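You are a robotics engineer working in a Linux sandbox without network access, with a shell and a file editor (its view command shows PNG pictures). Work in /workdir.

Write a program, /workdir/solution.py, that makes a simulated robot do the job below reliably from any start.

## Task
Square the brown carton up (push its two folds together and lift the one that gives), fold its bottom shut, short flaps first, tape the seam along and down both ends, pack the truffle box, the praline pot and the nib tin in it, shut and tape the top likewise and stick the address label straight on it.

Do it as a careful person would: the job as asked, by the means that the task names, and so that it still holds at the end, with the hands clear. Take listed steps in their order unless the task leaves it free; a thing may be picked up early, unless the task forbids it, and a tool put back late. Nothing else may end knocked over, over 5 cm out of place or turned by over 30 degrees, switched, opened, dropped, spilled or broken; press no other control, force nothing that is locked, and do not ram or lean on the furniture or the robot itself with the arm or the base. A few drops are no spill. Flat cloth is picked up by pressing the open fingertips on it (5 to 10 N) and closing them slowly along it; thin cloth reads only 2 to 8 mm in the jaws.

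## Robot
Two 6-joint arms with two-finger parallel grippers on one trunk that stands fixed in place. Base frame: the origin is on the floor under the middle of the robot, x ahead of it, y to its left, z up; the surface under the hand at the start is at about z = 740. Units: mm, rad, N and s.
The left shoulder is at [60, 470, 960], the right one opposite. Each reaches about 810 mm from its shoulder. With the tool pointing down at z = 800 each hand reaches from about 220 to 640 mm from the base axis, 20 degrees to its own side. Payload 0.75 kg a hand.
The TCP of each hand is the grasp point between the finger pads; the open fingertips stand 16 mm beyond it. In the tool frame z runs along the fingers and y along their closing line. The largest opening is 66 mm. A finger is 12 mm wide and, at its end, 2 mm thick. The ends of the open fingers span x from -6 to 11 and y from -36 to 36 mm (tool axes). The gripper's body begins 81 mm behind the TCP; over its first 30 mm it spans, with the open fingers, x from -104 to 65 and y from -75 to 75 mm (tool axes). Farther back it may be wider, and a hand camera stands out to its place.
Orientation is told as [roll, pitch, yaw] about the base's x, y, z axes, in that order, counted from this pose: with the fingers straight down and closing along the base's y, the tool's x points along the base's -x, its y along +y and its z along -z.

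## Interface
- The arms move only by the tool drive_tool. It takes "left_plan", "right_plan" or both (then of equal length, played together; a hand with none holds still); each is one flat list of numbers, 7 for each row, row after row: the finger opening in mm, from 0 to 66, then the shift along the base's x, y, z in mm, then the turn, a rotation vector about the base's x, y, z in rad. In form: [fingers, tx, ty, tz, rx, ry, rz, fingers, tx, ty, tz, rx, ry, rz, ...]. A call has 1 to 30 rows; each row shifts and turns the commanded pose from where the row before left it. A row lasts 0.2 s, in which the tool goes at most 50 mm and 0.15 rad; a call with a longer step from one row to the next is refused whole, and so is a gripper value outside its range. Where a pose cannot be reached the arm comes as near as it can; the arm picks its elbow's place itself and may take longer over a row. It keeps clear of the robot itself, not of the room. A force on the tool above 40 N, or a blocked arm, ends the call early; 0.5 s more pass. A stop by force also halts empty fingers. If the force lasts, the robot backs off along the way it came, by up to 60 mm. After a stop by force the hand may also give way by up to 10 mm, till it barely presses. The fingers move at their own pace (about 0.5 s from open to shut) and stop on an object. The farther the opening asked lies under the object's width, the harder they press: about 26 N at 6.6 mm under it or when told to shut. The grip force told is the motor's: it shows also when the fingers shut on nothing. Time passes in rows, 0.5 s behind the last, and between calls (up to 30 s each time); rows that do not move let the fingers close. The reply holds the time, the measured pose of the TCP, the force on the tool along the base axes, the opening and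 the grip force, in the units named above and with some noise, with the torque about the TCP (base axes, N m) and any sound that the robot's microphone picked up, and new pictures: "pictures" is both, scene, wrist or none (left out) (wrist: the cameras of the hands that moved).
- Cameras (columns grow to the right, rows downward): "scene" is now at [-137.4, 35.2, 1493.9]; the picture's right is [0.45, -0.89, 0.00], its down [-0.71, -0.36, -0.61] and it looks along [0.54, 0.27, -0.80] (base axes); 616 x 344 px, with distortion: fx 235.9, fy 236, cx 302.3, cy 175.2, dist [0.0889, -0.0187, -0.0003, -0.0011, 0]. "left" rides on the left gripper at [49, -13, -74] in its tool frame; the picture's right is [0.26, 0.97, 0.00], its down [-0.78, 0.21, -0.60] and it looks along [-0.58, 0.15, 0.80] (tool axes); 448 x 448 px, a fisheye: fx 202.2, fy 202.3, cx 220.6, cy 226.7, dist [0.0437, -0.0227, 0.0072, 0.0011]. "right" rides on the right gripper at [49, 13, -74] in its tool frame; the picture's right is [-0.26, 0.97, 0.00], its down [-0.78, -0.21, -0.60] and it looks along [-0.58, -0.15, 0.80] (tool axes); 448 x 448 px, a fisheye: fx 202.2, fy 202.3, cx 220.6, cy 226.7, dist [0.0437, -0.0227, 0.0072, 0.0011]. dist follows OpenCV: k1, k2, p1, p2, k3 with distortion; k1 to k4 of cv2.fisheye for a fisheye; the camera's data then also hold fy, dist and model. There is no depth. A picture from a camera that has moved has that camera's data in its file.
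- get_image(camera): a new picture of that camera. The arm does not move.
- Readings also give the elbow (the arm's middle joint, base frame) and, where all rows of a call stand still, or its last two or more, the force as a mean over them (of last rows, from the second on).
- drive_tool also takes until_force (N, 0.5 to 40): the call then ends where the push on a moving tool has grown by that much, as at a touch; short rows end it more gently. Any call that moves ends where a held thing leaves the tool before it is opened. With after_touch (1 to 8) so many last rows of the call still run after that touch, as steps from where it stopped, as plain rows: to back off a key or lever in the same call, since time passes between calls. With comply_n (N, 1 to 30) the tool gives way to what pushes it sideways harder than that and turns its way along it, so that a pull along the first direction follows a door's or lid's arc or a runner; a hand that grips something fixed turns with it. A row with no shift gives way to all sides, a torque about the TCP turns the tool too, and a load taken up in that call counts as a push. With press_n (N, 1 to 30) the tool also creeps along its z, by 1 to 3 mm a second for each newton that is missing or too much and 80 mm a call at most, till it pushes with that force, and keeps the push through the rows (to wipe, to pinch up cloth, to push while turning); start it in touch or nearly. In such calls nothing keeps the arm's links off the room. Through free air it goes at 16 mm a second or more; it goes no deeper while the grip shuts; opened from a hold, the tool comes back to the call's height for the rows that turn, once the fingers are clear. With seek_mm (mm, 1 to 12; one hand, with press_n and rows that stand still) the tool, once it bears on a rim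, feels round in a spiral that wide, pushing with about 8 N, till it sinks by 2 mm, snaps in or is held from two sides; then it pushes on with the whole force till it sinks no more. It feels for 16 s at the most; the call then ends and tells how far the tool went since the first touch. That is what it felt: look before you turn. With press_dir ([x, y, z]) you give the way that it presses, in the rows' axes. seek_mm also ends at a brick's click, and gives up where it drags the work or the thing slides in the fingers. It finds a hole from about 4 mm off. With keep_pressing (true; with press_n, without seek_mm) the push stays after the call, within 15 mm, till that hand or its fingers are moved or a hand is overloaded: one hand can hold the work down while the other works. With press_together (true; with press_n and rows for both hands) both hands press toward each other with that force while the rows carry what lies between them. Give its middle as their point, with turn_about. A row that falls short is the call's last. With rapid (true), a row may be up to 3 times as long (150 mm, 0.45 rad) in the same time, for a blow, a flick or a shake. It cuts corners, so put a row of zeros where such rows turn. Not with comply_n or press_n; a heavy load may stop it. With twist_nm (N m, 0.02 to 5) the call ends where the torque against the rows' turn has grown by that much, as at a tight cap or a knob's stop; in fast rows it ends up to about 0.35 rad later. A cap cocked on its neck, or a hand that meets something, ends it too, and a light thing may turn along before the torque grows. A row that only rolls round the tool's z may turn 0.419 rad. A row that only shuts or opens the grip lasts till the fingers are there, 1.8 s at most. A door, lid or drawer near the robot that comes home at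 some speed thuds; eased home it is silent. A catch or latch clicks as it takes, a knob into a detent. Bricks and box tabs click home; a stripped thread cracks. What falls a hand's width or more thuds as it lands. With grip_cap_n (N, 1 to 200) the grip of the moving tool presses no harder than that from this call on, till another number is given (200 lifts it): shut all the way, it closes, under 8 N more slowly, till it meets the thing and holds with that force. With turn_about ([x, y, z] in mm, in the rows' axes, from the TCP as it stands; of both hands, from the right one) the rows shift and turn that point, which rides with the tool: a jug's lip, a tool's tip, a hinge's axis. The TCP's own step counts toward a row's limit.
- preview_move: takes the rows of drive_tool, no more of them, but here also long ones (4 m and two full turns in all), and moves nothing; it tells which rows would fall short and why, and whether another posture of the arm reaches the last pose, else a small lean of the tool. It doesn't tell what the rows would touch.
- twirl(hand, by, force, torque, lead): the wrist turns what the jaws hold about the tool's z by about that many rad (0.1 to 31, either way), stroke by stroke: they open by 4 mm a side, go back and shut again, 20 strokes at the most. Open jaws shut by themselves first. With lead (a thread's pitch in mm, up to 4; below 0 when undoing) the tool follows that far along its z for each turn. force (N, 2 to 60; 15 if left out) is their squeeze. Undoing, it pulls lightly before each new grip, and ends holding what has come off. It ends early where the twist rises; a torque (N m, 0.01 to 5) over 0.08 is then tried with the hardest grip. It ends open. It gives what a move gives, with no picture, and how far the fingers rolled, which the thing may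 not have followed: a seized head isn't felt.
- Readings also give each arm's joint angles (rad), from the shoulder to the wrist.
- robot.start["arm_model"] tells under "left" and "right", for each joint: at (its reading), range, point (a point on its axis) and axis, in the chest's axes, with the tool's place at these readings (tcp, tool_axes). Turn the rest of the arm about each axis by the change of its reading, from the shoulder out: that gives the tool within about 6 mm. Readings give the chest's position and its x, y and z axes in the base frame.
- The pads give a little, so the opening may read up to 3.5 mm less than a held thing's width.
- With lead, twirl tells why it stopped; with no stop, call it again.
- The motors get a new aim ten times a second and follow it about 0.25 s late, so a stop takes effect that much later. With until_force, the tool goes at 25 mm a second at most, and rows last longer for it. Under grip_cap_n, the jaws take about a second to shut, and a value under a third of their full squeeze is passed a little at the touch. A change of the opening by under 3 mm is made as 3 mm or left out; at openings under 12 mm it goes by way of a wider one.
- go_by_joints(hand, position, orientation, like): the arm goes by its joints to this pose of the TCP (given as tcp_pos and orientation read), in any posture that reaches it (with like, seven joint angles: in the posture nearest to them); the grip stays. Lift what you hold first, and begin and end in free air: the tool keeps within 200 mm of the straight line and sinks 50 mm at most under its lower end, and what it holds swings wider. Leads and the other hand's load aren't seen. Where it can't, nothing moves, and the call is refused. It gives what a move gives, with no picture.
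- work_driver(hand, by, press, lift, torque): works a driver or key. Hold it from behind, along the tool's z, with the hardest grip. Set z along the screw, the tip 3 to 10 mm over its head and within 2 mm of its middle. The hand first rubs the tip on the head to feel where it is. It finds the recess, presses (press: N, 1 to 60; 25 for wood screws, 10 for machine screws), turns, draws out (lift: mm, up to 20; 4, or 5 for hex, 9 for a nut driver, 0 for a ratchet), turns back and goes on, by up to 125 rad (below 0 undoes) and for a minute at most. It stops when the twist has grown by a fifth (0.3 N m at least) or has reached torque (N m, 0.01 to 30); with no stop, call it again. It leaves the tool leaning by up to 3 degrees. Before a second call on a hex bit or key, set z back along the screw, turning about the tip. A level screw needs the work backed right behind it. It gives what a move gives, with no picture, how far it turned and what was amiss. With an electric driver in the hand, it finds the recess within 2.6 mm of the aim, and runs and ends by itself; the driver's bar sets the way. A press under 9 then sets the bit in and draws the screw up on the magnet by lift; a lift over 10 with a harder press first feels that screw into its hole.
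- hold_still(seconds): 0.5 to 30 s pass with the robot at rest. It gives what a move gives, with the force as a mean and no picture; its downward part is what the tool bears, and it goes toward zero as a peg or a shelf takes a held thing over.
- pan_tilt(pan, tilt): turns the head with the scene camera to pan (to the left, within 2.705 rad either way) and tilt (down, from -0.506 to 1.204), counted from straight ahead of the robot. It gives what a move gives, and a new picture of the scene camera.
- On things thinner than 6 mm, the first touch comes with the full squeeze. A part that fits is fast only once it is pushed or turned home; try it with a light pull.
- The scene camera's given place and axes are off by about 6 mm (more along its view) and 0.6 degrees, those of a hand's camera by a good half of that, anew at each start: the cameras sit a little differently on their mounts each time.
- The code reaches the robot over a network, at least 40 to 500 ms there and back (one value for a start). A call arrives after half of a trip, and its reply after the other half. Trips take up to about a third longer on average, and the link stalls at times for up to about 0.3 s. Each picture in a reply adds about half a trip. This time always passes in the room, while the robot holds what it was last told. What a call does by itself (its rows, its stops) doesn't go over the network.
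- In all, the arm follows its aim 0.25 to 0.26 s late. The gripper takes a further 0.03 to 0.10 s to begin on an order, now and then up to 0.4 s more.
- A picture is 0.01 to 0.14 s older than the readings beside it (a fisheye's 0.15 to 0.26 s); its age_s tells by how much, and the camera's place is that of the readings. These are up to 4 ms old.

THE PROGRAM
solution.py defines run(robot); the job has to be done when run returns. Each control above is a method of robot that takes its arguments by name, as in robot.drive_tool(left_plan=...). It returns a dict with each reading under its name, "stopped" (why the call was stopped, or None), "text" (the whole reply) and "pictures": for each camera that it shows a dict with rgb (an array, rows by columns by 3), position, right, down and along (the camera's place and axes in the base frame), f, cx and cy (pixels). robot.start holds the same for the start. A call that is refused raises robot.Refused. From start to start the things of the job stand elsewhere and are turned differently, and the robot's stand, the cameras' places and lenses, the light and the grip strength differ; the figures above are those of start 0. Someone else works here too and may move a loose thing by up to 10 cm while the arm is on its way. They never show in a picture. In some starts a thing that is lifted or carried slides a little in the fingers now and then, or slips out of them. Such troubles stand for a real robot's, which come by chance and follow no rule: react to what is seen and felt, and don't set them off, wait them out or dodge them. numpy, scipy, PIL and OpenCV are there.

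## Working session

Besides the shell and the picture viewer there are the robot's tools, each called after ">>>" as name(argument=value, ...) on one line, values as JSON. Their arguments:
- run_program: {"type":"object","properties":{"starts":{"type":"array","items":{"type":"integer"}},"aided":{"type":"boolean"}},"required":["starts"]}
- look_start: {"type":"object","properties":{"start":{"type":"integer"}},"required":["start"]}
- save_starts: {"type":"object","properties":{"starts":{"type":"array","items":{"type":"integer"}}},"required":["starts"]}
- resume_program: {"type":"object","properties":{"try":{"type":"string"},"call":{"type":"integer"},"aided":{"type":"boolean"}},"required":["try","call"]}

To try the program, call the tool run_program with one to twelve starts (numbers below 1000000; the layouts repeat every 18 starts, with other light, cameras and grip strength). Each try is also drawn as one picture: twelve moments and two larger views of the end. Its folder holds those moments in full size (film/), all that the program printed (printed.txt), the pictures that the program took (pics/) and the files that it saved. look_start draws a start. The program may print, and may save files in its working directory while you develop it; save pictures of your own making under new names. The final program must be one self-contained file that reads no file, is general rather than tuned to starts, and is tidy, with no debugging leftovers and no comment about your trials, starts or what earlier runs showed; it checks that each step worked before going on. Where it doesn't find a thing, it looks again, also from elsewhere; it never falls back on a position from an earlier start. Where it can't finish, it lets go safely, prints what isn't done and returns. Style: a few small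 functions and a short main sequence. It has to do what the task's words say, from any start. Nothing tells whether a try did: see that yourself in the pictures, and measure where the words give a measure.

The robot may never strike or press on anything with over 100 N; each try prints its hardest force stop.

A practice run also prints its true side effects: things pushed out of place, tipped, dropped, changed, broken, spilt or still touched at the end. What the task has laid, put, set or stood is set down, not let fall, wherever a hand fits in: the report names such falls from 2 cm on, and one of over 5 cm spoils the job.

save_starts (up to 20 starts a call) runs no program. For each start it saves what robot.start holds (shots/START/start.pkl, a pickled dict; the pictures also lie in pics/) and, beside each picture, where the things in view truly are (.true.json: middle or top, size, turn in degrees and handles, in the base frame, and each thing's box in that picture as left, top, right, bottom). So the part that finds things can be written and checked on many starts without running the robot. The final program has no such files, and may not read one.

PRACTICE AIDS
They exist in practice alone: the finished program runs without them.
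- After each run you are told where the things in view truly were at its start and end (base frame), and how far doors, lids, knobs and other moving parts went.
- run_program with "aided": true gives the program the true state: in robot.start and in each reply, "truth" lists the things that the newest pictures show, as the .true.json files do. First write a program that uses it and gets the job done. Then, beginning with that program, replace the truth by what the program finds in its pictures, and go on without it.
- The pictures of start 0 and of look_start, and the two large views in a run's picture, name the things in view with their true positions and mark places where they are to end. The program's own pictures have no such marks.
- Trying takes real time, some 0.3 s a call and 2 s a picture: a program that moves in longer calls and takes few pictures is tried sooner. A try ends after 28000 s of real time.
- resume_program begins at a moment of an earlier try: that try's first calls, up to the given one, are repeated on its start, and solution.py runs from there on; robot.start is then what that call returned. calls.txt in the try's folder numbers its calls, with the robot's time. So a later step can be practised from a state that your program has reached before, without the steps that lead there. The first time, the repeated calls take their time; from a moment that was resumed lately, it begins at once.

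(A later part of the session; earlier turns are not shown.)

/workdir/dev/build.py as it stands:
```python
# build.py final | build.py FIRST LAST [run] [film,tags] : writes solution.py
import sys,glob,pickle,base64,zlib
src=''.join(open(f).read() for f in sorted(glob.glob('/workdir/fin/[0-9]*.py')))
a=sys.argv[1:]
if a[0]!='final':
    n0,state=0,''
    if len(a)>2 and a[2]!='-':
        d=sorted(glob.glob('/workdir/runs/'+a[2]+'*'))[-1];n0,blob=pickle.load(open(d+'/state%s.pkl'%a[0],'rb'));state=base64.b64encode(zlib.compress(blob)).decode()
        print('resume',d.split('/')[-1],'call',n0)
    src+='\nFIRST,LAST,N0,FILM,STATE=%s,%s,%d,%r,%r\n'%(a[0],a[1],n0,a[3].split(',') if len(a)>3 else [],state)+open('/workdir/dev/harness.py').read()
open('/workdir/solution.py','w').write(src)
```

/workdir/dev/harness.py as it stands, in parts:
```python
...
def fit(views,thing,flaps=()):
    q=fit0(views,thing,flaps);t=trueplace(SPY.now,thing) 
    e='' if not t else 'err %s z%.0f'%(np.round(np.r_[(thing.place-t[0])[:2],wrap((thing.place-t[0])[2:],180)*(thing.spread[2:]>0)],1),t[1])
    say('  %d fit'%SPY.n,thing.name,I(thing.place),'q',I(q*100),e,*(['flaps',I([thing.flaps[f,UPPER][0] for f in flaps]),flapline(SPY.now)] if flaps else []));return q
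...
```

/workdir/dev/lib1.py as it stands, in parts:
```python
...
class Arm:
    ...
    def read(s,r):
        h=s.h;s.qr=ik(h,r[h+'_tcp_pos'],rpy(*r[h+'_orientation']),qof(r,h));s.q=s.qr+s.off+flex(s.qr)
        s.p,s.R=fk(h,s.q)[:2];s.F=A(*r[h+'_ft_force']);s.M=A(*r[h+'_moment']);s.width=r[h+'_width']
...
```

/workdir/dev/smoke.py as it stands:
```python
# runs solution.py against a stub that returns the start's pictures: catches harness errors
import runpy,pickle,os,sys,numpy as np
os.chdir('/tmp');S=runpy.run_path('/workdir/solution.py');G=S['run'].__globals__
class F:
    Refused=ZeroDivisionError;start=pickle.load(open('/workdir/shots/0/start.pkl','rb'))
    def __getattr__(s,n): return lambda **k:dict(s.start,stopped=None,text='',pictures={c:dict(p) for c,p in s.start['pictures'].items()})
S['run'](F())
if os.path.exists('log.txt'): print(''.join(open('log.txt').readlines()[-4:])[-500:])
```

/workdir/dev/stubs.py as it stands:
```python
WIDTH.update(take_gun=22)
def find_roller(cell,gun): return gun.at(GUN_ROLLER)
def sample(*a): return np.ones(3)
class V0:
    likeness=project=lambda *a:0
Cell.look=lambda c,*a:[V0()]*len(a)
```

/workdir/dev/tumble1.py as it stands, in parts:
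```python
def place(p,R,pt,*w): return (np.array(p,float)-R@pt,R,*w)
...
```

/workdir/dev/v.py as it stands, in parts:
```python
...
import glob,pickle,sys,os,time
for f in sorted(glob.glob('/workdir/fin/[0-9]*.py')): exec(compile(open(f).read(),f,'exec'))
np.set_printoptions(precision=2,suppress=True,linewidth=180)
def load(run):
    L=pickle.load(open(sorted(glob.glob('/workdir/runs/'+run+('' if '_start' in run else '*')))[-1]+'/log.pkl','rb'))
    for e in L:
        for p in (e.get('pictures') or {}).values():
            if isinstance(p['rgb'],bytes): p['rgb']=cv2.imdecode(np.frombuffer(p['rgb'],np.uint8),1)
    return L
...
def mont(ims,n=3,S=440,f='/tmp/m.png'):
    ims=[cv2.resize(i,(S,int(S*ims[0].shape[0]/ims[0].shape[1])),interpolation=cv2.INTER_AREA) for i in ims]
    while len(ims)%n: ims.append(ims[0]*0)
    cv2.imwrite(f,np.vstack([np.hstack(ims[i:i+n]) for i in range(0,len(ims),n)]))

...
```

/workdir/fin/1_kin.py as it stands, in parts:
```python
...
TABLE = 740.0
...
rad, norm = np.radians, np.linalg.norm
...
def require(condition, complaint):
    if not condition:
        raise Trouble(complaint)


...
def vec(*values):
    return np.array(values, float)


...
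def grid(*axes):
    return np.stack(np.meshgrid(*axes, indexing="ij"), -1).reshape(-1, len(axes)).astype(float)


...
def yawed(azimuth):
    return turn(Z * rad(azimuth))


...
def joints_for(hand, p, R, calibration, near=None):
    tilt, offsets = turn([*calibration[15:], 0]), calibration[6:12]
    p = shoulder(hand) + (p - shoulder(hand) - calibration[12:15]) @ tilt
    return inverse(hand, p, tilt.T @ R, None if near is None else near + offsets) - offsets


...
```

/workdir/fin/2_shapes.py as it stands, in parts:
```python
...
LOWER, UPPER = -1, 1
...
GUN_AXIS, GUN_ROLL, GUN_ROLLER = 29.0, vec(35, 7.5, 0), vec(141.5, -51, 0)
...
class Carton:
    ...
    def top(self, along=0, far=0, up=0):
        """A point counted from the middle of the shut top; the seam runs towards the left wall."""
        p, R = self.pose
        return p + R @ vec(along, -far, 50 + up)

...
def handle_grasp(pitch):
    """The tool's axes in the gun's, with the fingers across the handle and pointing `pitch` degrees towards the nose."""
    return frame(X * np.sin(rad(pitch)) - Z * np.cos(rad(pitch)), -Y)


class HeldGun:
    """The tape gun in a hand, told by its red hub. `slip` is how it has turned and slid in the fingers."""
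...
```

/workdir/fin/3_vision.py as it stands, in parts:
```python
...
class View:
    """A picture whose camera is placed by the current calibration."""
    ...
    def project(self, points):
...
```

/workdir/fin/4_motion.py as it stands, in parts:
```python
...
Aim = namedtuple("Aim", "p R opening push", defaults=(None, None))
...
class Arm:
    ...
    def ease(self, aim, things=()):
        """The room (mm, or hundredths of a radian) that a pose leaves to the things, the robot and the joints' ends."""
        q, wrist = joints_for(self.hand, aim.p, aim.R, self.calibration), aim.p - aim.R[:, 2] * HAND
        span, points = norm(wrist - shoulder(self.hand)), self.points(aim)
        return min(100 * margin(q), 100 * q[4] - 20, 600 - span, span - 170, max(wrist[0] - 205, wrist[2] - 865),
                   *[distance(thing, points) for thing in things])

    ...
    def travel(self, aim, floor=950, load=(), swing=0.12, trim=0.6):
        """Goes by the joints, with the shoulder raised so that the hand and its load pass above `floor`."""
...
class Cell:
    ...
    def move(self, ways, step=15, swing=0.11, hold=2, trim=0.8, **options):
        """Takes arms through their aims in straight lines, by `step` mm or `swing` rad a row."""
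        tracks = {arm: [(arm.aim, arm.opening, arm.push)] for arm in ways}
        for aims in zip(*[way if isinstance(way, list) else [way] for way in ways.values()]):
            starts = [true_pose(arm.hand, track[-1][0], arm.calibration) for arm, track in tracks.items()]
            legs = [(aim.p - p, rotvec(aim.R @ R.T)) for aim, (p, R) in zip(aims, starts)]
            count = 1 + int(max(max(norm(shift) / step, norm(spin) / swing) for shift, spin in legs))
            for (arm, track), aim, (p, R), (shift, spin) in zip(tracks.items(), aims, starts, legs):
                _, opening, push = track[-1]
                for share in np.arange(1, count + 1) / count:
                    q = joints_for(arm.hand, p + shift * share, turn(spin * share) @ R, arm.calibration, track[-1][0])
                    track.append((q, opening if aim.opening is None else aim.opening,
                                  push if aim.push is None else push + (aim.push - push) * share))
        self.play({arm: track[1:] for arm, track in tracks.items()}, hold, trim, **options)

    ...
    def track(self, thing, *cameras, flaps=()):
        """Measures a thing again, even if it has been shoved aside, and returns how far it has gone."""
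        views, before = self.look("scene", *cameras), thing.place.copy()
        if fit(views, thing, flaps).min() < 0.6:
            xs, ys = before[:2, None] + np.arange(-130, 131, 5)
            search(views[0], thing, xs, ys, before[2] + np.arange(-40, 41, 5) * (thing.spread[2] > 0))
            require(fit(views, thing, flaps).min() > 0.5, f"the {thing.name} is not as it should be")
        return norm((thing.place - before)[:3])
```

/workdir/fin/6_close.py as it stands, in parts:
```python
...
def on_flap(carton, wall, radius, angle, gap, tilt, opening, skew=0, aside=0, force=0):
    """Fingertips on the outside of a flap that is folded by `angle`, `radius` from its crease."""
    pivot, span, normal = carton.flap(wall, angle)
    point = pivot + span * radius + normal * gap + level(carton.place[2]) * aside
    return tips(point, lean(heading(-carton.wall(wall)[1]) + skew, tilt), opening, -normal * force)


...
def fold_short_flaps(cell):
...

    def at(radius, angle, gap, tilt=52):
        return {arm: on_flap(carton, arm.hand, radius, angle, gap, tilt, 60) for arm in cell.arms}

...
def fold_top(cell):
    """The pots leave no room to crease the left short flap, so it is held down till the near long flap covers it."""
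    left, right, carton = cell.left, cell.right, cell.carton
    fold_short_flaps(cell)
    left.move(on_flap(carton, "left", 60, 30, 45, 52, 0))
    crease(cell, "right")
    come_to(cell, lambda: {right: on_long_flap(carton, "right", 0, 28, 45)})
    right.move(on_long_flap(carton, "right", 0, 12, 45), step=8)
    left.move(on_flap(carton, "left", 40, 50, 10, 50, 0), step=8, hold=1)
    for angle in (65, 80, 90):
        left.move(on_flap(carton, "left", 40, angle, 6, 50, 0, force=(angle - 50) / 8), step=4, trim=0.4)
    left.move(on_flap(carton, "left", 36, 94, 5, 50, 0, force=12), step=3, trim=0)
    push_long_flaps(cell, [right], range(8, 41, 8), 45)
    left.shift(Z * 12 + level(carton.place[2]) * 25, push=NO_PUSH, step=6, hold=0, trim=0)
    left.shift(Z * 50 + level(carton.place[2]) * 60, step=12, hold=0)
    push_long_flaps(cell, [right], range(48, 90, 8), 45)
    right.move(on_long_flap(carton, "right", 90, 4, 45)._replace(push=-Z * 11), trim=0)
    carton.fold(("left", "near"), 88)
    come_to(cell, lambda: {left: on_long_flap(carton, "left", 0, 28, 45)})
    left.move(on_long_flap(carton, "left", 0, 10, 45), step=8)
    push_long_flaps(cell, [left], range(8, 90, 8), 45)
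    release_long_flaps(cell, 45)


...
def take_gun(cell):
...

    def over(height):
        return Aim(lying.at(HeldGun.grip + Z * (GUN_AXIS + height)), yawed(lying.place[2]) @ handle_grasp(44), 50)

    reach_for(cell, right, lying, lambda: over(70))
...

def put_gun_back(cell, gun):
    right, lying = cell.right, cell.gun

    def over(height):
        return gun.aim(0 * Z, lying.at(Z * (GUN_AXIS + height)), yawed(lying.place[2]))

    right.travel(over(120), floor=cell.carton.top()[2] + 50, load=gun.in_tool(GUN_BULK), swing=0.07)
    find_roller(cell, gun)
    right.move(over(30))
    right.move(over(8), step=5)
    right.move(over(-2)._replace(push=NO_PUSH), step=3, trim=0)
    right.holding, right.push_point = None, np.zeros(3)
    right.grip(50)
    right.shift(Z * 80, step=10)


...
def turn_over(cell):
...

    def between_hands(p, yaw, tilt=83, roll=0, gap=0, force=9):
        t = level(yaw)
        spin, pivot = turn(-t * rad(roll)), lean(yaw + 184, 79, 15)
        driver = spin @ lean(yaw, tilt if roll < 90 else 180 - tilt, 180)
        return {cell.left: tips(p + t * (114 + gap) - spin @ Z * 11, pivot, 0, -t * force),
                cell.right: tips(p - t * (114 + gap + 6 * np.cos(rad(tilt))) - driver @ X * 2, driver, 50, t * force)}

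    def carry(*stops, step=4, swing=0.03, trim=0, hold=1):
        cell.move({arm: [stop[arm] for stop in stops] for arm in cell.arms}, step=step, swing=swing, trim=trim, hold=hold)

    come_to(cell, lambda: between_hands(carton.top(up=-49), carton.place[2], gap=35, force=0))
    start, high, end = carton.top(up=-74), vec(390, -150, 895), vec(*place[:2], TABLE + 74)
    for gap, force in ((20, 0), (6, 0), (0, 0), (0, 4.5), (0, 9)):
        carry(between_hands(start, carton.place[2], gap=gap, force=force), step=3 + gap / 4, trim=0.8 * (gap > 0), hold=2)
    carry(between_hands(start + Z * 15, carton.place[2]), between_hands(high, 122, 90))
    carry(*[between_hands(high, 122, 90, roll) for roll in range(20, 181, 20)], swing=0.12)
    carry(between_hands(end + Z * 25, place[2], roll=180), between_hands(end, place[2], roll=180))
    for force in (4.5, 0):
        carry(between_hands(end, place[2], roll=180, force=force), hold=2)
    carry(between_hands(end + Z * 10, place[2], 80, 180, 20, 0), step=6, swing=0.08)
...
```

```bash
cd /workdir && cat dev/top1.py dev/flip1.py dev/tape3.py
```

```text
def closetop(b,B):
    end=1;H=dict(zip(SG,(B.hinge(n,end) for n in ends(B))));t=B.R[:,0]*np.sign(B.R[1,0])
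    def f(h,r,a,off,t,w=60): return tip(onflap(H[h],r,a,off),lean(heading(H[h][2]),t,0),w)
    both=lambda *k:{h:f(h,*k) for h in SG}
    b.grip('left',60,grip_cap_n=200);b.grip('right',60,grip_cap_n=200)
    for h in ('right','left'): b.travel(h,f(h,65,0,25,55),z=940)
    b.go(**both(58,0,15,55),v=15,hold=2)
    for a,r,k in ((10,58,55),(30,58,55),(50,55,55),(70,50,52),(92,45,50)):
        b.go(**both(r,a,7,k),v=6,hold=1,tag='s%d'%a,pictures='scene')
    b.wait(2);truebox(b.look())
    b.go(**{h:[f(h,50,a,10,55) for a in(70,50,30)] for h in SG},v=10)
    b.go(left=f('left',60,30,40,55,0),hold=2,pictures='scene');B=truebox(b.last)
    P,d,m,e=B.hinge(ends(B)[1],end);R=frame(-Z,y=m*np.sign(m[1]));at=lambda w,z,gap:tip(P+m*(w/2-2-gap)+Z*z,R,w)
    b.travel('right',at(58,60,10),z=920)
    b.go(right=at(58,0,10),v=6,hold=1)
    b.go(right=at(58,-27,10),v=5,hold=2,tag='down')
    b.go(right=at(50,-27,2),v=5,hold=2)
    for k in range(2): b.go(right=at(22,-27,0),v=4,hold=3,pictures='scene' if k else 'none',free=False,tag='w26')
    b.wait(4)
    b.go(right=at(54,-27,6),v=5,hold=2,free=False)
    b.go(right=at(54,90,6),v=12,hold=1,pictures='scene',tag='off');B=truebox(b.last)
    H['left']=B.hinge(ends(B)[0],end);G=dict(zip(SG,(B.hinge(n,end) for n in sides(B))))
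    def g(h,r,a,off): return tip(onflap(G[h],r,a,off)+t*45,lean(heading(G[h][2])+{'left':50,'right':40}[h],50,0),0)
    def fold(h,angles):
        for a in angles:
            b.arm[h].push=-onflap((0*Z,*G[h][1:]),0,a,4*min(1,a/22))
            b.go(**{h:g(h,62-a/11,a,6)},v=5,hold=1,tag='l%d'%a,pictures='scene',gain=.4);truebox(b.last)
    b.travel('right',g('right',75,0,25),z=940);b.go(right=g('right',62,0,12),v=8,hold=2)
    b.go(left=f('left',40,50,10,50,0),v=8,hold=1)
    for a in(65,80,90): b.L.push=-onflap((0*Z,*H['left'][1:]),0,a,(a-50)/8);b.go(left=f('left',40,a,6,50,0),v=4,hold=2,gain=.4,pictures='scene',tag='hold')
    b.L.push=-Z*12;b.go(left=f('left',36,94,5,50,0),v=3,hold=2,free=False,pictures='scene',tag='press')
    fold('right',range(8,41,8))
    b.L.push=0*Z;b.rel('left',Z*12+t*25,v=6,free=False);b.rel('left',Z*50+t*60,v=12,pictures='scene',tag='Loff',hold=1)
    fold('right',range(48,90,8));b.R.push=-Z*11;b.go(right=g('right',54,90,4),hold=2,free=False,pictures='scene');B=truebox(b.last);G['left']=B.hinge(sides(B)[0],end)
    b.travel('left',g('left',75,0,25),z=940);b.go(left=g('left',62,0,10),v=8,hold=2)
    fold('left',range(8,90,8))
    b.wait(6);truebox(b.look())
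    for h in SG: b.arm[h].push=0*Z
    b.go(**{h:[g(h,58,a,10) for a in(70,50,35)] for h in SG},v=10,free=False)
    for h in SG: b.travel(h,PARK[h],z=950,pictures='scene')
    return truebox(b.last)
def flip(b,B,to=(390,-168),psi=124,mid=122,f=9,sg=-1,w=50,dz=74):
    c,t=seam(B);p0=c-Z*dz;a0=heading(t);p1=A(390,-150,895);p2=A(*to,740+dz)
    def both(p,az,tilt,turn,gap=0):
        t=level(az);R=rv(t*rad(turn)*sg)@lean(az,tilt if turn<90 else 180-tilt,180);L=lean(az+184,79,15)
        return {'right':(p-t*(114+gap+6*np.cos(rad(tilt)))-R@A(2,0,16),R,w,t*F),'left':(p+t*(114+gap)-rv(t*rad(turn)*sg)@Z*13-L@A(2,0,16),L,0,-t*F)}
    def go(*way,**k):
        for h in SG: b.arm[h].soft=.03 if F else .003;b.arm[h].at=A(2,0,-20)
        P=[both(*x) for x in way];b.go(**{h:[p[h] for p in P] for h in SG},**{'v':4 if F else 6,'wr':.03 if F else .08,'free':False,'hold':1,'pictures':'scene' if k.get('tag') else 'none',**k})
        if k.get('tag'): truebox(b.last)
    F=0
    for h in SG: b.travel(h,both(p0+Z*25,a0,82,0,35)[h],z=950)
    go((p0,a0,83,0,20),free=True,hold=2);go((p0,a0,83,0,6),free=True,v=5);go((p0,a0,83,0),v=3)
    for F in(f/2,f): go((p0,a0,83,0),hold=2)
    go((p0+Z*15,a0,83,0),tag='lift')
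    go((p1,mid,90,0),tag='yaw')
    go(*[(p1,mid,90,k) for k in range(20,181,20)],wr=.12,tag='turn')
    assert DRY or truebox(b.last).R[2,2]>.5
    go((p2+Z*25,psi,83,180),tag='back');assert DRY or truebox(b.last).p[2]>795
    go((p2,psi,83,180),tag='down',v=3)
    for F in(f/2,0): go((p2,psi,83,180),hold=2)
    go((p2+Z*10,psi,80,180,20));go((p2+Z*150,psi,65,180,45),v=20,free=True,tag='off')
    return truebox(b.last)
def putback(b):
    G=Rz(rad(10));g=A(504,-466,769)+G@A(-42,-19,-2);D=G@GT
    b.travel('right',(g+Z*120,D),z=900,load=GUNPTS,step=.07)
    b.go(right=(g+Z*30,D),v=15,hold=2,pictures='both');inhand(b)
    b.go(right=(g+Z*8,D),v=5,hold=2)
    b.go(right=(g-Z*2,D),v=3,hold=2,free=False,tag='down')
    b.R.weight=0;b.grip('right',50,free=False)
    b.rel('right',Z*80,v=10,hold=1,pictures='both',tag='off');say(b.T['red tape gun'])
def seenroller(b,c,t):
    g=b.T['red tape gun'];w=np.cross(Z,t);C=A(*g['centre']);d=unit(C-A(*g['handles'][0]));a=np.arctan2(d@t,-d[2])+rad(10.3)
    r=A((C-c)@t,C[2]-c[2])+141.5*A(np.sin(a),-np.cos(a))+51*A(np.cos(a),np.sin(a));lat=(C-c)@w+141*d@w
    fkp=b.R.p+b.R.R@((RO-GP)@GT)-c
    say('    phi %.0f s,z %s lat %.1f M %.2f fk %s'%(np.degrees(a),r.round(0),lat,b.R.M@w,A(fkp@t,fkp[2],fkp@w).round(0)));return c+t*r[0]+Z*r[1]+w*lat
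def tape(b,B):
    B=holddown(b,B)
    c,t=seam(B);w=np.cross(Z,t);armed(b);a=b.R
    def roll(*way,n=0*Z,press=0,gain=.8,tag='',**k):
        if press: k.update(press_n=press,press_dir=[*map(float,n)])
        r=b.go(right=[gun(c+t*s+Z*z,t,P) for s,z,P in way],**{'v':5,'wr':.05,'hold':1,'free':False,'pictures':'both','tag':tag,**k})
        e=0*Z if DRY else seenroller(b,c,t)-c-t*way[-1][0]-Z*way[-1][1];assert np.linalg.norm(e)<40
        a.cmd=(a.cmd[0]+gain*(e-n*(n@e)),a.cmd[1]);return e
    b.travel('right',gun(c-t*164+Z*10,t,50),z=930,load=GUNPTS,step=.07,pictures='both');inhand(b)
    roll((-149,-32,52),v=15,hold=2)
    roll((-132,-32,52),hold=2,tag='near')
    roll((-128,-32,52),n=t,press=4,hold=12,tag='press')
    roll((-126,-12,50),n=t,press=4,v=3,tag='leg')
    e=roll((-126,14,46),v=3,hold=2,tag='edge',gain=0)
    s=max(-104,-126+e@t);a.cmd=(a.cmd[0]+t*(e@t),a.cmd[1]);a.aim=ik('right',*gun(c+t*(e@t-126)+Z*14,t,46),a.aim)
    roll((-106,16,0),wr=.08,hold=2,tag='turn')
    roll((-104,13,0),n=-Z,press=1,hold=10,tag='top')
    for s,P in((-70,-8),(-30,-12)): roll((s,12,P),n=-Z,press=1,tag='s%d'%s)
    b.L.push=0*Z;b.rel('left',Z*45+t*30,v=8,tag='Loff',free=False)
    R=lean(heading(-t)-45,50);at=lambda z:tip(c+t*60-w*58+Z*z,R,0)
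    b.go(left=at(40),v=15,hold=1);b.go(left=at(8),v=6,hold=1);b.L.push=-Z*9;b.go(left=at(3),v=3,hold=2,free=False,tag='Lhold')
    for s,P in((20,-12),(70,-12),(95,-12),(108,-12)): roll((s,12,P),n=-Z,press=1,tag='s%d'%s)
    roll((108,34,-12),hold=2,tag='lift',gain=1)
    roll((112,18,-12),hold=2,tag='lift')
    roll((120,18,-52),wr=.08,hold=2,tag='turn')
    roll((130,14,-52),(131,-2,-52),hold=2,tag='edge')
    roll((126,0,-52),n=-t,press=4,hold=10,tag='press',gain=0)
    e=0*Z if DRY else seenroller(b,c,t)-c-t*126;z=min(0,e[2]);a.cmd=(a.cmd[0]+e-t*(t@e),a.cmd[1]);a.aim=ik('right',*gun(c+t*126+Z*z,t,-52),a.aim)
    for z in(-28,-42): roll((126,z,-52),n=-t,press=4,v=3,tag='leg')
    for P in(-42,-34,-26): roll((114+max(12,23*np.cos(rad(P))+13.5*np.sin(rad(P))),-42,P),n=t,tag='P%d'%P)
    roll((175,-42,-26),tag='off',gain=0,n=t);roll((175,40,-26),v=10,tag='off')
    b.travel('right',gun(c-t*164+Z*100,t,10),z=960,load=GUNPTS,step=.07,pictures='both')
    b.L.push=0*Z;b.rel('left',Z*45,v=8,tag='Loff',free=False)
def ends_look(b,B):
    c,t=seam(B)
    for h in SG:
        d=t*SG[h];b.travel(h,(c-d*190+Z*45,lean(heading(d)+(15 if h=='left' else 0),35),66),z=900,pictures='both',tag='end')
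```

```bash
cd /workdir && python3 - <<'E'
import re
def sub(f,a,b):
    s=open(f).read();assert a in s,a;open(f,'w').write(s.replace(a,b))
f='fin/6_close.py'
sub(f,'''    def over(height):
        return Aim(lying.at(HeldGun.grip + Z * (GUN_AXIS + height)), yawed(lying.place[2]) @ handle_grasp(44), 50)
''','''    def grasp(pitch, height):
        return Aim(lying.at(HeldGun.grip + Z * (GUN_AXIS + height)), yawed(lying.place[2]) @ handle_grasp(pitch), 50)

    def over(height):
        return grasp(max((44, 37, 30, 23), key=lambda pitch: min(5, *[right.ease(grasp(pitch, h)) for h in (0, 70)])), height)
''')
sub(f,'''def put_gun_back(cell, gun):
    right, lying = cell.right, cell.gun

    def over(height):
        return gun.aim(0 * Z, lying.at(Z * (GUN_AXIS + height)), yawed(lying.place[2]))

    right.travel(over(120)''','''def put_gun_back(cell, gun, aside):
    """`aside` leaves room for turning the carton over, or takes that back."""
    right, lying = cell.right, cell.gun

    def over(height, place=lying.place):
        return gun.aim(0 * Z, vec(*place[:2], TABLE + GUN_AXIS + height), yawed(place[2]))

    lying.place[:] = max(lying.place + grid([0], [aside], (0, -5, 5, -10, 10, -15, 15)),
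                         key=lambda place: min(10, *[right.ease(over(h, place)) for h in (0, 40, 80)]))
    right.travel(over(80)''')
sub(f,"put_gun_back(cell, gun)\n","put_gun_back(cell, gun, 30 if carton.flaps['far', LOWER] > 45 else -30)\n".replace("'",'"'))
f='fin/4_motion.py'
sub(f,'''            count = 1 + int(max(max(norm(shift) / step, norm(spin) / swing) for shift, spin in legs))
''','''            whirl = max(abs(joints_for(arm.hand, aim.p, aim.R, arm.calibration, track[-1][0]) - track[-1][0]).max()
                        for (arm, track), aim in zip(tracks.items(), aims))
            count = 1 + int(max(whirl / 0.12, *[max(norm(shift) / step, norm(spin) / swing) for shift, spin in legs]))
''')
E
F=4 python3 dev/dry2.py 0 2 3 4 5 6 9 13 2>&1 | cut -c1-330
```

```text
0 Ljump=7(run_tape:202) Ldeck=6(turn_over:260) Rlim=3(turn_over:257q2) Lq5=4(fold_short_flaps:38) Ljump=2(run_tape:202) 
2 Ljump=7(run_tape:202) Ldeck=6(turn_over:260) Rlim=3(turn_over:257q2) Rgun=-4(turn_over:254) Lq5=4(fold_short_flaps:38) Ljump=2(run_tape:202) 
3 Rlim=1(reach_for:6q6) Ljump=7(run_tape:202) Ldeck=6(turn_over:260) Rlim=3(turn_over:257q2) Lq5=4(fold_short_flaps:38) Ljump=2(run_tape:202) 
4 Ljump=7(run_tape:202) Ldeck=6(turn_over:260) Rlim=3(turn_over:257q2) Lq5=4(fold_short_flaps:38) Ljump=2(run_tape:202) 
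5 Rlim=6(reach_for:6q6) Ljump=7(run_tape:202) Ldeck=6(turn_over:260) Rlim=3(turn_over:257q2) Lq5=4(fold_short_flaps:38) Ljump=2(run_tape:202) 
6 Ljump=7(run_tape:202) Ldeck=6(turn_over:260) Rlim=3(turn_over:257q2) Rgun=-3(turn_over:254) Lq5=4(fold_short_flaps:38) Ljump=2(run_tape:202) 
9 Rlim=-5(take_gun:138q4) Ljump=7(run_tape:202) Ldeck=6(turn_over:260) Rlim=3(turn_over:257q2) Lq5=4(fold_short_flaps:38) Ljump=2(run_tape:202) 
13 Ljump=7(run_tape:202) Ldeck=6(turn_over:260) Rlim=3(turn_over:257q2) Lq5=4(fold_short_flaps:38) Ljump=2(run_tape:202) 
```

```bash
cd /workdir && ls runs | tail -12 && cat > /tmp/a.py <<'E'
exec(open('/workdir/dev/v.py').read())
ims=[]
for run in('066_start0','066_start13'):
    L=load(run);e=[e for e in L if e.get('call')=='get_image' and 'scene' in e['pictures']][-1]
    v=View('scene',e['pictures']['scene'],e['of'],pickle.loads(e['state'])['cal']['scene'])
    im=cv2.resize(v.picture['rgb'][:,:,::-1],None,fx=1.5,fy=1.5)
    for p in grid(range(300,901,100),range(-800,601,100),[740]):
        u=v.project(p[None])[0]*1.5;cv2.circle(im,tuple(np.int32(u)),2,(0,0,255) if p[1] in(-600,400) else (255,0,0),-1)
    ims.append(im)
mont(ims,1,900)
E
python3 /tmp/a.py
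```

```text
063_start0
064_start0
064_start13
064_start4
064_start5
065_start0
065_start13
065_start14
065_start6
066_start0
066_start13
066_start6
```

View /tmp/m.png

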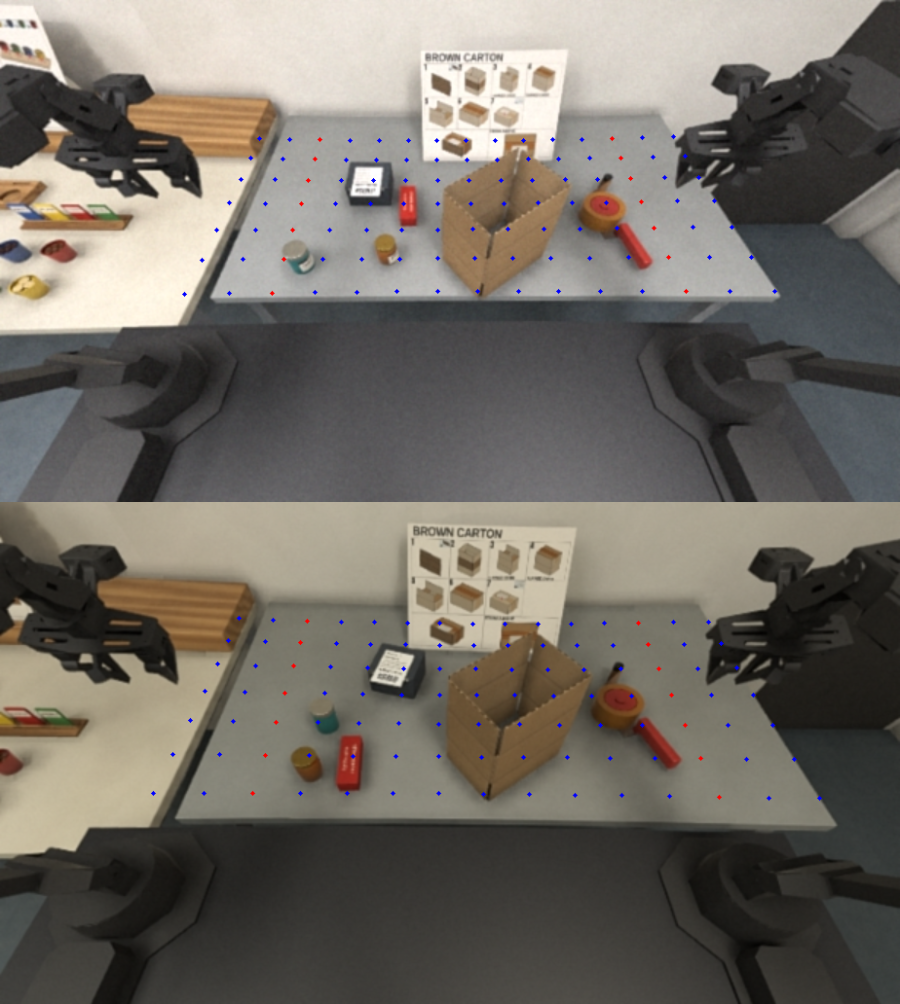

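```bash
cd /workdir && cat > dev/ed.py <<'E'
def sub(f,a,b):
    f='/workdir/fin/'+{1:'1_kin',2:'2_shapes',3:'3_vision',4:'4_motion',5:'5_setup',6:'6_close',7:'7_pack',8:'8_label',9:'9_main'}[f]+'.py' if isinstance(f,int) else f
    s=open(f).read();assert s.count(a)==1,(s.count(a),a);open(f,'w').write(s.replace(a,b))
E
python3 - <<'E'
exec(open('/workdir/dev/ed.py').read())
sub(6,'''    def grasp(pitch, height):
        return Aim(lying.at(HeldGun.grip + Z * (GUN_AXIS + height)), yawed(lying.place[2]) @ handle_grasp(pitch), 50)

    def over(height):
        return grasp(max((44, 37, 30, 23), key=lambda pitch: min(5, *[right.ease(grasp(pitch, h)) for h in (0, 70)])), height)
''','''    def grasp(height, skew, pitch):
        return Aim(lying.at(HeldGun.grip + Z * (GUN_AXIS + height)), yawed(lying.place[2] + skew) @ handle_grasp(pitch), 50)

    def over(height):
        ways = grid((0, -4, 4, -8, 8), (44, 37, 30))
        return grasp(height, *max(ways, key=lambda way: min(6, *[right.ease(grasp(h, *way)) for h in (0, 70)])))
''')
sub(6,'30 if carton.flaps["far", LOWER] > 45 else -30','60 if carton.flaps["far", LOWER] > 45 else -60')
E
F=4 M=5 python3 dev/dry2.py 0 2 3 4 5 6 7 8 9 13 14 2>&1 | sed 's/Rlim=3(turn_over:258q2) Lq5=4(fold_short_flaps:38)//; s/Ljump=[0-9](run_tape:20.)//g' | cut -c1-230; OFF=1 F=4 M=2 python3 dev/dry2.py 0 2 3 5 8 9 10 14 2>&1 | cut -c1-330
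```

```text
0   
2   
3   
4   
5   
6   
7   
8   
9   
13   
14   
0 Ljump=2(run_tape:203) 
2 Lq5=1(fold_short_flaps:38) Ljump=2(run_tape:203) 
3 Rlim=2(turn_over:258q2) Ljump=2(run_tape:203) 
5 Ljump=2(run_tape:203) 
8 Rlim=2(turn_over:258q2) Ljump=2(run_tape:203) 
9 Ljump=2(run_tape:203) 
10 Lq5=-1(fold_short_flaps:38) Ljump=2(run_tape:203) 
14 Rlim=2(turn_over:258q2) Lq5=-1(fold_short_flaps:38) Ljump=2(run_tape:203) 
```

```bash
cd /workdir && python3 - <<'E'
exec(open('/workdir/dev/ed.py').read())
sub(6,'''    def at(radius, angle, gap, tilt=52):
        return {arm: on_flap(carton, arm.hand, radius, angle, gap, tilt, 60) for arm in cell.arms}''','''    def at(radius, angle, gap):
        return {arm: on_flap(carton, arm.hand, radius, angle, gap, 47, 60) for arm in cell.arms}''')
sub(6,'tilt=83, roll=0','tilt=82, roll=0')
sub(6,'carton.top(up=-74), vec(390, -150, 895), vec(*place[:2], TABLE + 74)','carton.top(up=-76), vec(390, -150, 895), vec(*place[:2], TABLE + 76)')
E
OFF=1 F=4 M=4 python3 dev/dry2.py 2 10 14 2>&1 | cut -c1-330; python3 dev/build.py 4 5 066_start0 crease,release_long && python3 dev/smoke.py | tail -3
```

```text
2 Lq5=1(fold_top:108) Ljump=2(run_tape:203) 
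10 Lq5=-1(fold_top:108) Ljump=2(run_tape:203) 
14 Rlim=2(turn_over:258q2) Lq5=-0(fold_top:108) Ljump=2(run_tape:203) Traceback (most recent call last):
  File "/workdir/dev/build.py", line 8, in <module>
    d=sorted(glob.glob('/workdir/runs/'+a[2]+'*'))[-1];n0,blob=pickle.load(open(d+'/state%s.pkl'%a[0],'rb'));state=base64.b64encode(zlib.compress(blob)).decode()
                                                                           ~~~~^^^^^^^^^^^^^^^^^^^^^^^^^^^^
FileNotFoundError: [Errno 2] No such file or directory: '/workdir/runs/066_start0/state4.pkl'
```

```bash
cd /workdir && ls runs/066_start0 runs/066_start13; tail -5 runs/066_start0/log.txt | cut -c1-200; sed -n 104,110p fin/6_close.py
```

```text
runs/066_start0:
calls.txt
film
film.png
log.pkl
log.txt
pics
printed.txt
solution.py
state0.pkl
state1.pkl
state2.pkl
state3.pkl

runs/066_start13:
calls.txt
film
film.png
log.pkl
log.txt
pics
printed.txt
solution.py
state0.pkl
state1.pkl
state2.pkl
state3.pkl
111 stand_on_end<go R[470,-102,916] e[1,-1,-1] F[-3,-3,-3] w2.6 | lw=89 [406,-142,127,89,864]
112 stand_on_end<go R[469,-103,917] e[0,-1,0] F[-5,-4,-2] w39.5 | lw=89 [406,-142,127,89,864]
113 travel<park R[321,-431,1077] e[1,-1,17] F[4,1,4] w39.5 
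  114 fit carton [407,-145,127,90] q [95] err [ 1.  -3.1 -0.6  1.5] z864
== end call 114 cpu 12
    for angle in (65, 80, 90):
        left.move(on_flap(carton, "left", 40, angle, 6, 50, 0, force=(angle - 50) / 8), step=4, trim=0.4)
    left.move(on_flap(carton, "left", 36, 94, 5, 50, 0, force=12), step=3, trim=0)
    push_long_flaps(cell, [right], range(8, 41, 8), 45)
    left.shift(Z * 12 + level(carton.place[2]) * 25, push=NO_PUSH, step=6, hold=0, trim=0)
    left.shift(Z * 50 + level(carton.place[2]) * 60, step=12, hold=0)
    push_long_flaps(cell, [right], range(48, 90, 8), 45)
```

```bash
cd /workdir && python3 - <<'E'
exec(open('/workdir/dev/ed.py').read())
s=open('fin/6_close.py').read()
s=s.replace('"left", 60, 30, 45, 52, 0)','"left", 60, 30, 45, 44, 0)').replace('"left", 40, 50, 10, 50, 0)','"left", 40, 50, 10, 44, 0)').replace('angle, 6, 50, 0, force','angle, 6, 44, 0, force').replace('94, 5, 50, 0, force','94, 5, 44, 0, force')
open('fin/6_close.py','w').write(s)
import pickle
for r in('066_start0','066_start13'):
    L=pickle.load(open('runs/%s/log.pkl'%r,'rb'));e=[e for e in L if e.get('call')=='get_image'][-1];pickle.dump((e['n'],e['state']),open('runs/%s/state4.pkl'%r,'wb'))
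E
OFF=1 F=4 M=3 python3 dev/dry2.py 10 2>&1 | cut -c1-330; python3 dev/build.py 4 5 066_start0 crease,release_long && python3 dev/smoke.py | tail -3
```

```text
10 Ljump=2(run_tape:203) 
resume 066_start0 call 114

== end call 117 cpu 1
```

>>> resume_program(try="066_start0", call=114, aided=true)

```text
start 0: the program ran to its end; ended at 381 s after 62 calls; force stops 0; side effects: order gun is still touched; picture: runs/067_start0/film.png
truly, at the start (base frame, mm): truffle box middle [578.0, 88.0, 757.0], turned 3.0 degrees; brown carton inside top [438.0, -55.0, 818.0], turned -90.0 degrees; praline pot middle [405.0, 134.0, 773.0], turned 6.0 degrees; nib tin middle [380.0, 346.0, 776.0], turned 5.0 degrees; address label middle [615.0, 200.0, 815.0], turned -90.0 degrees; brown carton left bottom flap middle [398.0, -20.0, 748.0], turned to 0.0 degrees (shut 90.0, open 0.0); brown carton front bottom flap middle [394.0, -55.0, 742.0], turned to 0.0 degrees (shut 90.0, open 0.0); brown carton back bottom flap middle [394.0, -205.0, 751.0], turned to 0.0 degrees (shut 90.0, open 0.0); brown carton left wall middle [480.0, -20.0, 748.0], turned to 2.0 degrees (shut 90.0, open 0.0); brown carton back wall middle [480.0, -205.0, 751.0], turned to 178.0 degrees (shut 90.0, open 0.0); brown carton left top flap middle [562.0, -20.0, 748.0], turned to 0.0 degrees (shut 90.0, open 0.0); brown carton front top flap middle [566.0, -55.0, 742.0], turned to 0.0 degrees (shut 90.0, open 0.0)
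truly, at the end (base frame, mm): brown carton middle [343.0, -187.0, 864.0], turned -52.0 degrees; truffle box middle [578.0, 88.0, 757.0], turned 3.0 degrees; praline pot middle [405.0, 134.0, 773.0], turned 6.0 degrees; nib tin middle [380.0, 346.0, 776.0], turned 5.0 degrees; address label middle [615.0, 200.0, 815.0], turned -90.0 degrees; red tape gun middle [508.0, -466.0, 830.0], turned 11.0 degrees; brown carton right wall middle [475.0, -230.0, 864.0], turned to 87.4 degrees (shut 90.0, open 0.0); brown carton right top flap middle [475.0, -230.0, 782.0], turned to -0.0 degrees (shut 90.0, open 0.0); brown carton right bottom flap middle [452.0, -199.0, 909.0], turned to 89.2 degrees (shut 90.0, open 0.0); brown carton front top flap middle [344.0, -187.0, 778.0], turned to 0.9 degrees (shut 90.0, open 0.0); brown carton front bottom flap middle [367.0, -168.0, 935.0], turned to 52.4 degrees (shut 90.0, open 0.0); brown carton back bottom flap middle [444.0, -116.0, 935.0], turned to 52.4 degrees (shut 90.0, open 0.0); brown carton back wall middle [468.0, -97.0, 864.0], turned to 92.6 degrees (shut 90.0, open 0.0); brown carton back top flap middle [468.0, -97.0, 778.0], turned to 0.5 degrees (shut 90.0, open 0.0); brown carton left bottom flap middle [359.0, -85.0, 909.0], turned to 89.1 degrees (shut 90.0, open 0.0)
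truly, parts that move: brown carton left bottom flap turns from 90 (shut) to 0 (open) degrees: 0 at the start, 0 to 147.3 on the way, 89.1 at the end; brown carton front bottom flap turns from 90 (shut) to 0 (open) degrees: 0 at the start, 0 to 90.3 on the way, 52.4 at the end; brown carton back bottom flap turns from 90 (shut) to 0 (open) degrees: 0 at the start, 0 to 90.3 on the way, 52.4 at the end; brown carton left wall turns from 90 (shut) to 0 (open) degrees: 2 at the start, 2 to 135 on the way, 87.4 at the end; brown carton back wall turns from 90 (shut) to 0 (open) degrees: 178 at the start, 45 to 178 on the way, 92.6 at the end; brown carton left top flap turns from 90 (shut) to 0 (open) degrees: 0 at the start, 0 to 0 on the way, 0 at the end; brown carton front top flap turns from 90 (shut) to 0 (open) degrees: 0 at the start, -0.1 to 1.8 on the way, 0.9 at the end; brown carton back top flap turns from 90 (shut) to 0 (open) degrees: 0 at the start, 0 to 0.8 on the way, 0.5 at the end
abort
```

```bash
cd /workdir && cat > dev/lg.sh <<'E'
#!/bin/bash
# lg.sh [run] : prints a run's log, shortened
d=$(ls -d /workdir/runs/${1:-}* | tail -1); sed 's/<go//; s/<lambda>//; s/<fold_bottom//; s/<fold_top//; s/<run_tape//; s/<tape_seam//; s/fold_short_flaps/shorts/; s/push_long_flaps/longs/; s/release_long_flaps/release/' $d/log.txt | cut -c1-${W:-150}
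E
chmod +x dev/lg.sh; dev/lg.sh
```

```text
== step 4 folding the bottom call 114 cpu 0
115 travel<come_to L[318,-28,982] e[1,-1,-2] F[-3,5,0] w60.1 
116 travel<come_to R[499,-270,979] e[0,0,-5] F[-8,0,0] w59.5 
  117 fit carton [407,-146,127,91] q [86] err [ 1.3 -3.3 -0.5  2.1] z864
118 shorts L[326,-34,974] e[1,0,-3] F[-3,7,0] w60.1 R[491,-257,974] e[1,0,-3] F[11,1,0] w59.5 
119 shorts L[334,-48,976] e[-2,1,-1] F[-4,8,0] w60.1 R[482,-247,977] e[2,-5,0] F[12,0,0] w59.5 
120 shorts L[344,-67,975] e[-3,-2,2] F[-6,11,0] w60.1 R[475,-235,974] e[7,-9,1] F[5,-4,0] w59.5 
121 shorts L[354,-81,963] e[-2,-4,3] F[-6,9,4] w60.1 R[462,-215,961] e[3,-1,1] F[11,-1,1] w59.5 
122 shorts L[359,-85,949] e[0,-2,7] F[-4,6,6] w59.8 R[454,-206,945] e[-1,3,2] F[3,-2,6] w59.5 
123 shorts L[367,-80,924] e[7,3,1] F[1,-2,7] w60.1 R[448,-197,925] e[-7,11,1] F[2,-1,6] w59.5 
125 shorts L[363,-77,940] e[3,6,-11] F[1,0,-4] w59.8 R[451,-203,950] e[-4,5,-2] F[2,1,-3] w59.5 
126 shorts L[345,-60,963] e[0,2,-9] F[5,-9,-2] w60.1 R[467,-226,969] e[-3,2,-3] F[-8,-1,-1] w59.5 
127 shorts L[332,-42,975] e[1,2,-9] F[5,-9,-1] w60.1 R[480,-244,980] e[-3,3,-4] F[-9,-1,0] w59.5 
128 travel<park L[317,436,1054] e[-3,6,-6] F[4,-1,1] w60.1 
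129 travel<come_to R[347,-68,986] e[-3,2,-3] F[0,0,2] w59.5 
  130 fit carton [405,-146,129,92] q [98] err [ 0.2 -1.9  0.2  4.6] z864
131 crease R[347,-72,925] e[2,1,1] F[0,0,5] w59.5 | lbf=92 lw=88 rbf=52 [405,-145,128,88,864]
132 crease R[345,-71,898] e[0,2,1] F[1,0,5] w59.8 | lbf=123 lw=88 rbf=52 [405,-145,129,88,864]
133 crease R[347,-76,894] e[-1,0,-3] F[4,6,1] w49.9 | lbf=124 lw=88 rbf=52 [402,-141,128,88,864]
134 crease R[342,-69,895] e[1,-3,-2] F[-4,-7,0] w23.4 | lbf=147 lw=88 rbf=52 [407,-144,129,88,865]
136 crease R[346,-74,898] e[-1,0,1] F[6,8,-1] w54.3 | lbf=123 lw=88 rbf=52 [406,-142,129,88,864]
137 crease R[346,-76,991] e[0,-2,-3] F[1,2,-2] w54.1 | lbf=88 lw=88 rbf=52 [403,-139,129,88,864]
138 travel<come_to R[465,-222,988] e[0,-2,-1] F[-1,-1,2] w58.2 
  139 fit carton [404,-142,129,92] q [97] err [ 0.8 -2.5 -0.2  4.5] z864
140 crease R[465,-214,927] e[0,2,3] F[0,0,5] w58.5 | lbf=88 lw=88 rbf=90 [403,-139,129,88,864]
141 crease R[466,-215,896] e[2,1,-1] F[-1,0,4] w58.2 | lbf=88 lw=87 rbf=123 [404,-138,129,87,864]
142 crease R[463,-213,894] e[1,-1,-3] F[4,3,4] w50.4 | lbf=88 lw=87 rbf=124 [405,-141,129,87,864]
143 crease R[467,-222,895] e[-2,0,-2] F[-6,-2,-1] w22.6 | lbf=88 lw=88 rbf=148 [401,-139,129,88,865]
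145 crease R[462,-215,894] e[-1,-1,-3] F[9,6,0] w53.8 | lbf=88 lw=87 rbf=126 [402,-140,129,87,864]
146 crease R[460,-214,995] e[-2,0,1] F[1,0,-3] w53.6 | lbf=88 lw=87 rbf=92 [404,-143,129,87,864]
147 travel<come_to R[301,-198,989] e[-2,0,4] F[-2,0,2] w0.0 
148 travel<come_to L[470,-43,973] e[-2,3,-11] F[-11,8,-2] w0.0 
  149 fit carton [405,-145,129,92] q [96] err [ 0.7 -2.4 -0.1  4.8] z864
150 fold_bottom L[465,-53,979] e[1,2,-5] F[-11,9,-1] w0.0 R[311,-195,986] e[-1,0,1] F[-5,-1,0] w0.0 
151 fold_bottom L[457,-61,979] e[0,1,-5] F[7,-6,-2] w0.0 R[320,-189,983] e[1,0,-1] F[-4,-2,0] w0.0 
152 longs L[449,-68,980] e[0,1,-3] F[5,0,0] w0.0 R[328,-183,983] e[1,0,0] F[-5,-5,0] w0.0 
153 longs L[445,-72,981] e[3,2,-1] F[7,0,1] w0.0 R[335,-178,983] e[1,-1,0] F[-7,-6,1] w0.0 
154 longs L[439,-77,979] e[3,2,0] F[18,-8,1] w0.0 R[342,-172,979] e[2,1,0] F[-6,-5,3] w0.0 
155 longs L[433,-83,978] e[2,1,2] F[16,-7,2] w0.0 R[345,-168,975] e[0,-1,0] F[-8,-6,4] w0.0 
156 longs L[429,-86,975] e[3,2,5] F[14,-5,4] w0.0 R[352,-164,971] e[1,-1,0] F[-9,-5,4] w0.0 
157 longs L[422,-91,971] e[1,1,5] F[11,-3,5] w0.0 R[356,-161,966] e[0,-1,1] F[-6,-5,6] w0.0 
158 longs L[417,-95,965] e[0,0,6] F[7,0,6] w0.0 R[360,-157,959] e[1,0,0] F[-7,-4,5] w0.0 
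159 longs L[410,-101,951] e[-4,-3,-1] F[4,0,6] w0.0 R[364,-154,952] e[1,0,-1] F[-4,-4,7] w0.0 
160 longs L[407,-101,944] e[-4,-2,-2] F[4,-2,6] w0.0 R[367,-152,945] e[2,0,0] F[-1,-2,7] w0.0 
161 longs L[406,-103,937] e[-4,-2,0] F[3,-2,8] w0.0 R[368,-151,938] e[1,0,0] F[-1,-1,7] w0.0 
162 longs L[406,-102,929] e[-3,-1,-1] F[1,-1,8] w0.0 R[365,-149,931] e[-2,1,1] F[0,-1,12] w0.0 
164 release L[432,-83,972] e[2,0,-4] F[0,-1,-5] w0.0 R[341,-166,978] e[-4,2,2] F[5,4,-1] w0.0 | bbf=52 fbf=52 lbf=89 lw=87 rbf=89 [406,-142,128,87,864
165 travel<park L[320,432,1066] e[0,2,6] F[5,-1,2] w0.0 
166 travel<park R[313,-430,1063] e[-7,0,3] F[0,1,-4] w0.0 
  167 fit carton [407,-145,128,92] q [98] err [ 1.3 -2.8 -0.3  4.4] z864 flaps [52,52] bbf=52 fbf=52 lbf=89 lw=87 rbf=89
== step 5 taping the bottom call 167 cpu 2
168 travel<reach_for R[471,-494,858] e[-5,-1,-6] F[-4,1,1] w50.2 
169 travel<reach_for R[462,-493,827] e[-7,0,-8] F[-3,1,3] w50.2 
  171 fit tape gun [504,-469,11] q [90,51] err [-0.3 -3.1  0.8] z769
  171 fit tape gun [504,-469,11] q [90,51] err [-0.3 -3.1  0.8] z769
172 take_gun R[466,-493,784] e[0,1,-1] F[-3,0,4] w50.2 
173 take_gun R[466,-493,764] e[-1,0,-1] F[-3,0,4] w50.2 
174 take_gun R[467,-494,764] e[0,0,-1] F[-4,0,4] w21.8 
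175 take_gun R[470,-495,830] e[3,-2,5] F[4,-1,-11] w21.8 
  File "solution.py", line 1152, in call
    if name=='get_image': e['of']={k:v for k,v in c.reply.items() if k not in('pictures','truth')};e['state']=snapshot(c)
                                                                                                              ~~~~~~~~^^^
  File "solution.py", line 1168, in snapshot
    'holding':[a.holding and a.holding.name for a in c.arms],'cell':keep(c,'robot','reply','left','right','arms','calibrations','carton','gun','label'
                             ^^^^^^^^^^^^^^
AttributeError: 'HeldGun' object has no attribute 'name'

ABORT ing':[a.holding and a.holding.name for a in c.arms],'cell':keep(c,'robot','reply','left','right','arms','calibrations','carton','gun','label','g
                             ^^^^^^^^^^^^^^
AttributeError: 'HeldGun' object has no attribute 'name'

== end call 176 cpu 2
```

```bash
cd /workdir && python3 - <<'E'
exec(open('/workdir/dev/ed.py').read())
sub('dev/harness.py',"[a.holding and a.holding.name for a in c.arms]","[getattr(a.holding,'name',None) for a in c.arms]")
sub(4,"if fit(views, thing, flaps).min() < 0.6:","if fit(views, thing, flaps).mean() < 0.6:")
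sub(4,"require(fit(views, thing, flaps).min() > 0.5,","require(fit(views, thing, flaps).mean() > 0.5,")
E
python3 dev/build.py 5 6 067_start0 hold_down,carry
```

```text
resume 067_start0 call 167
```

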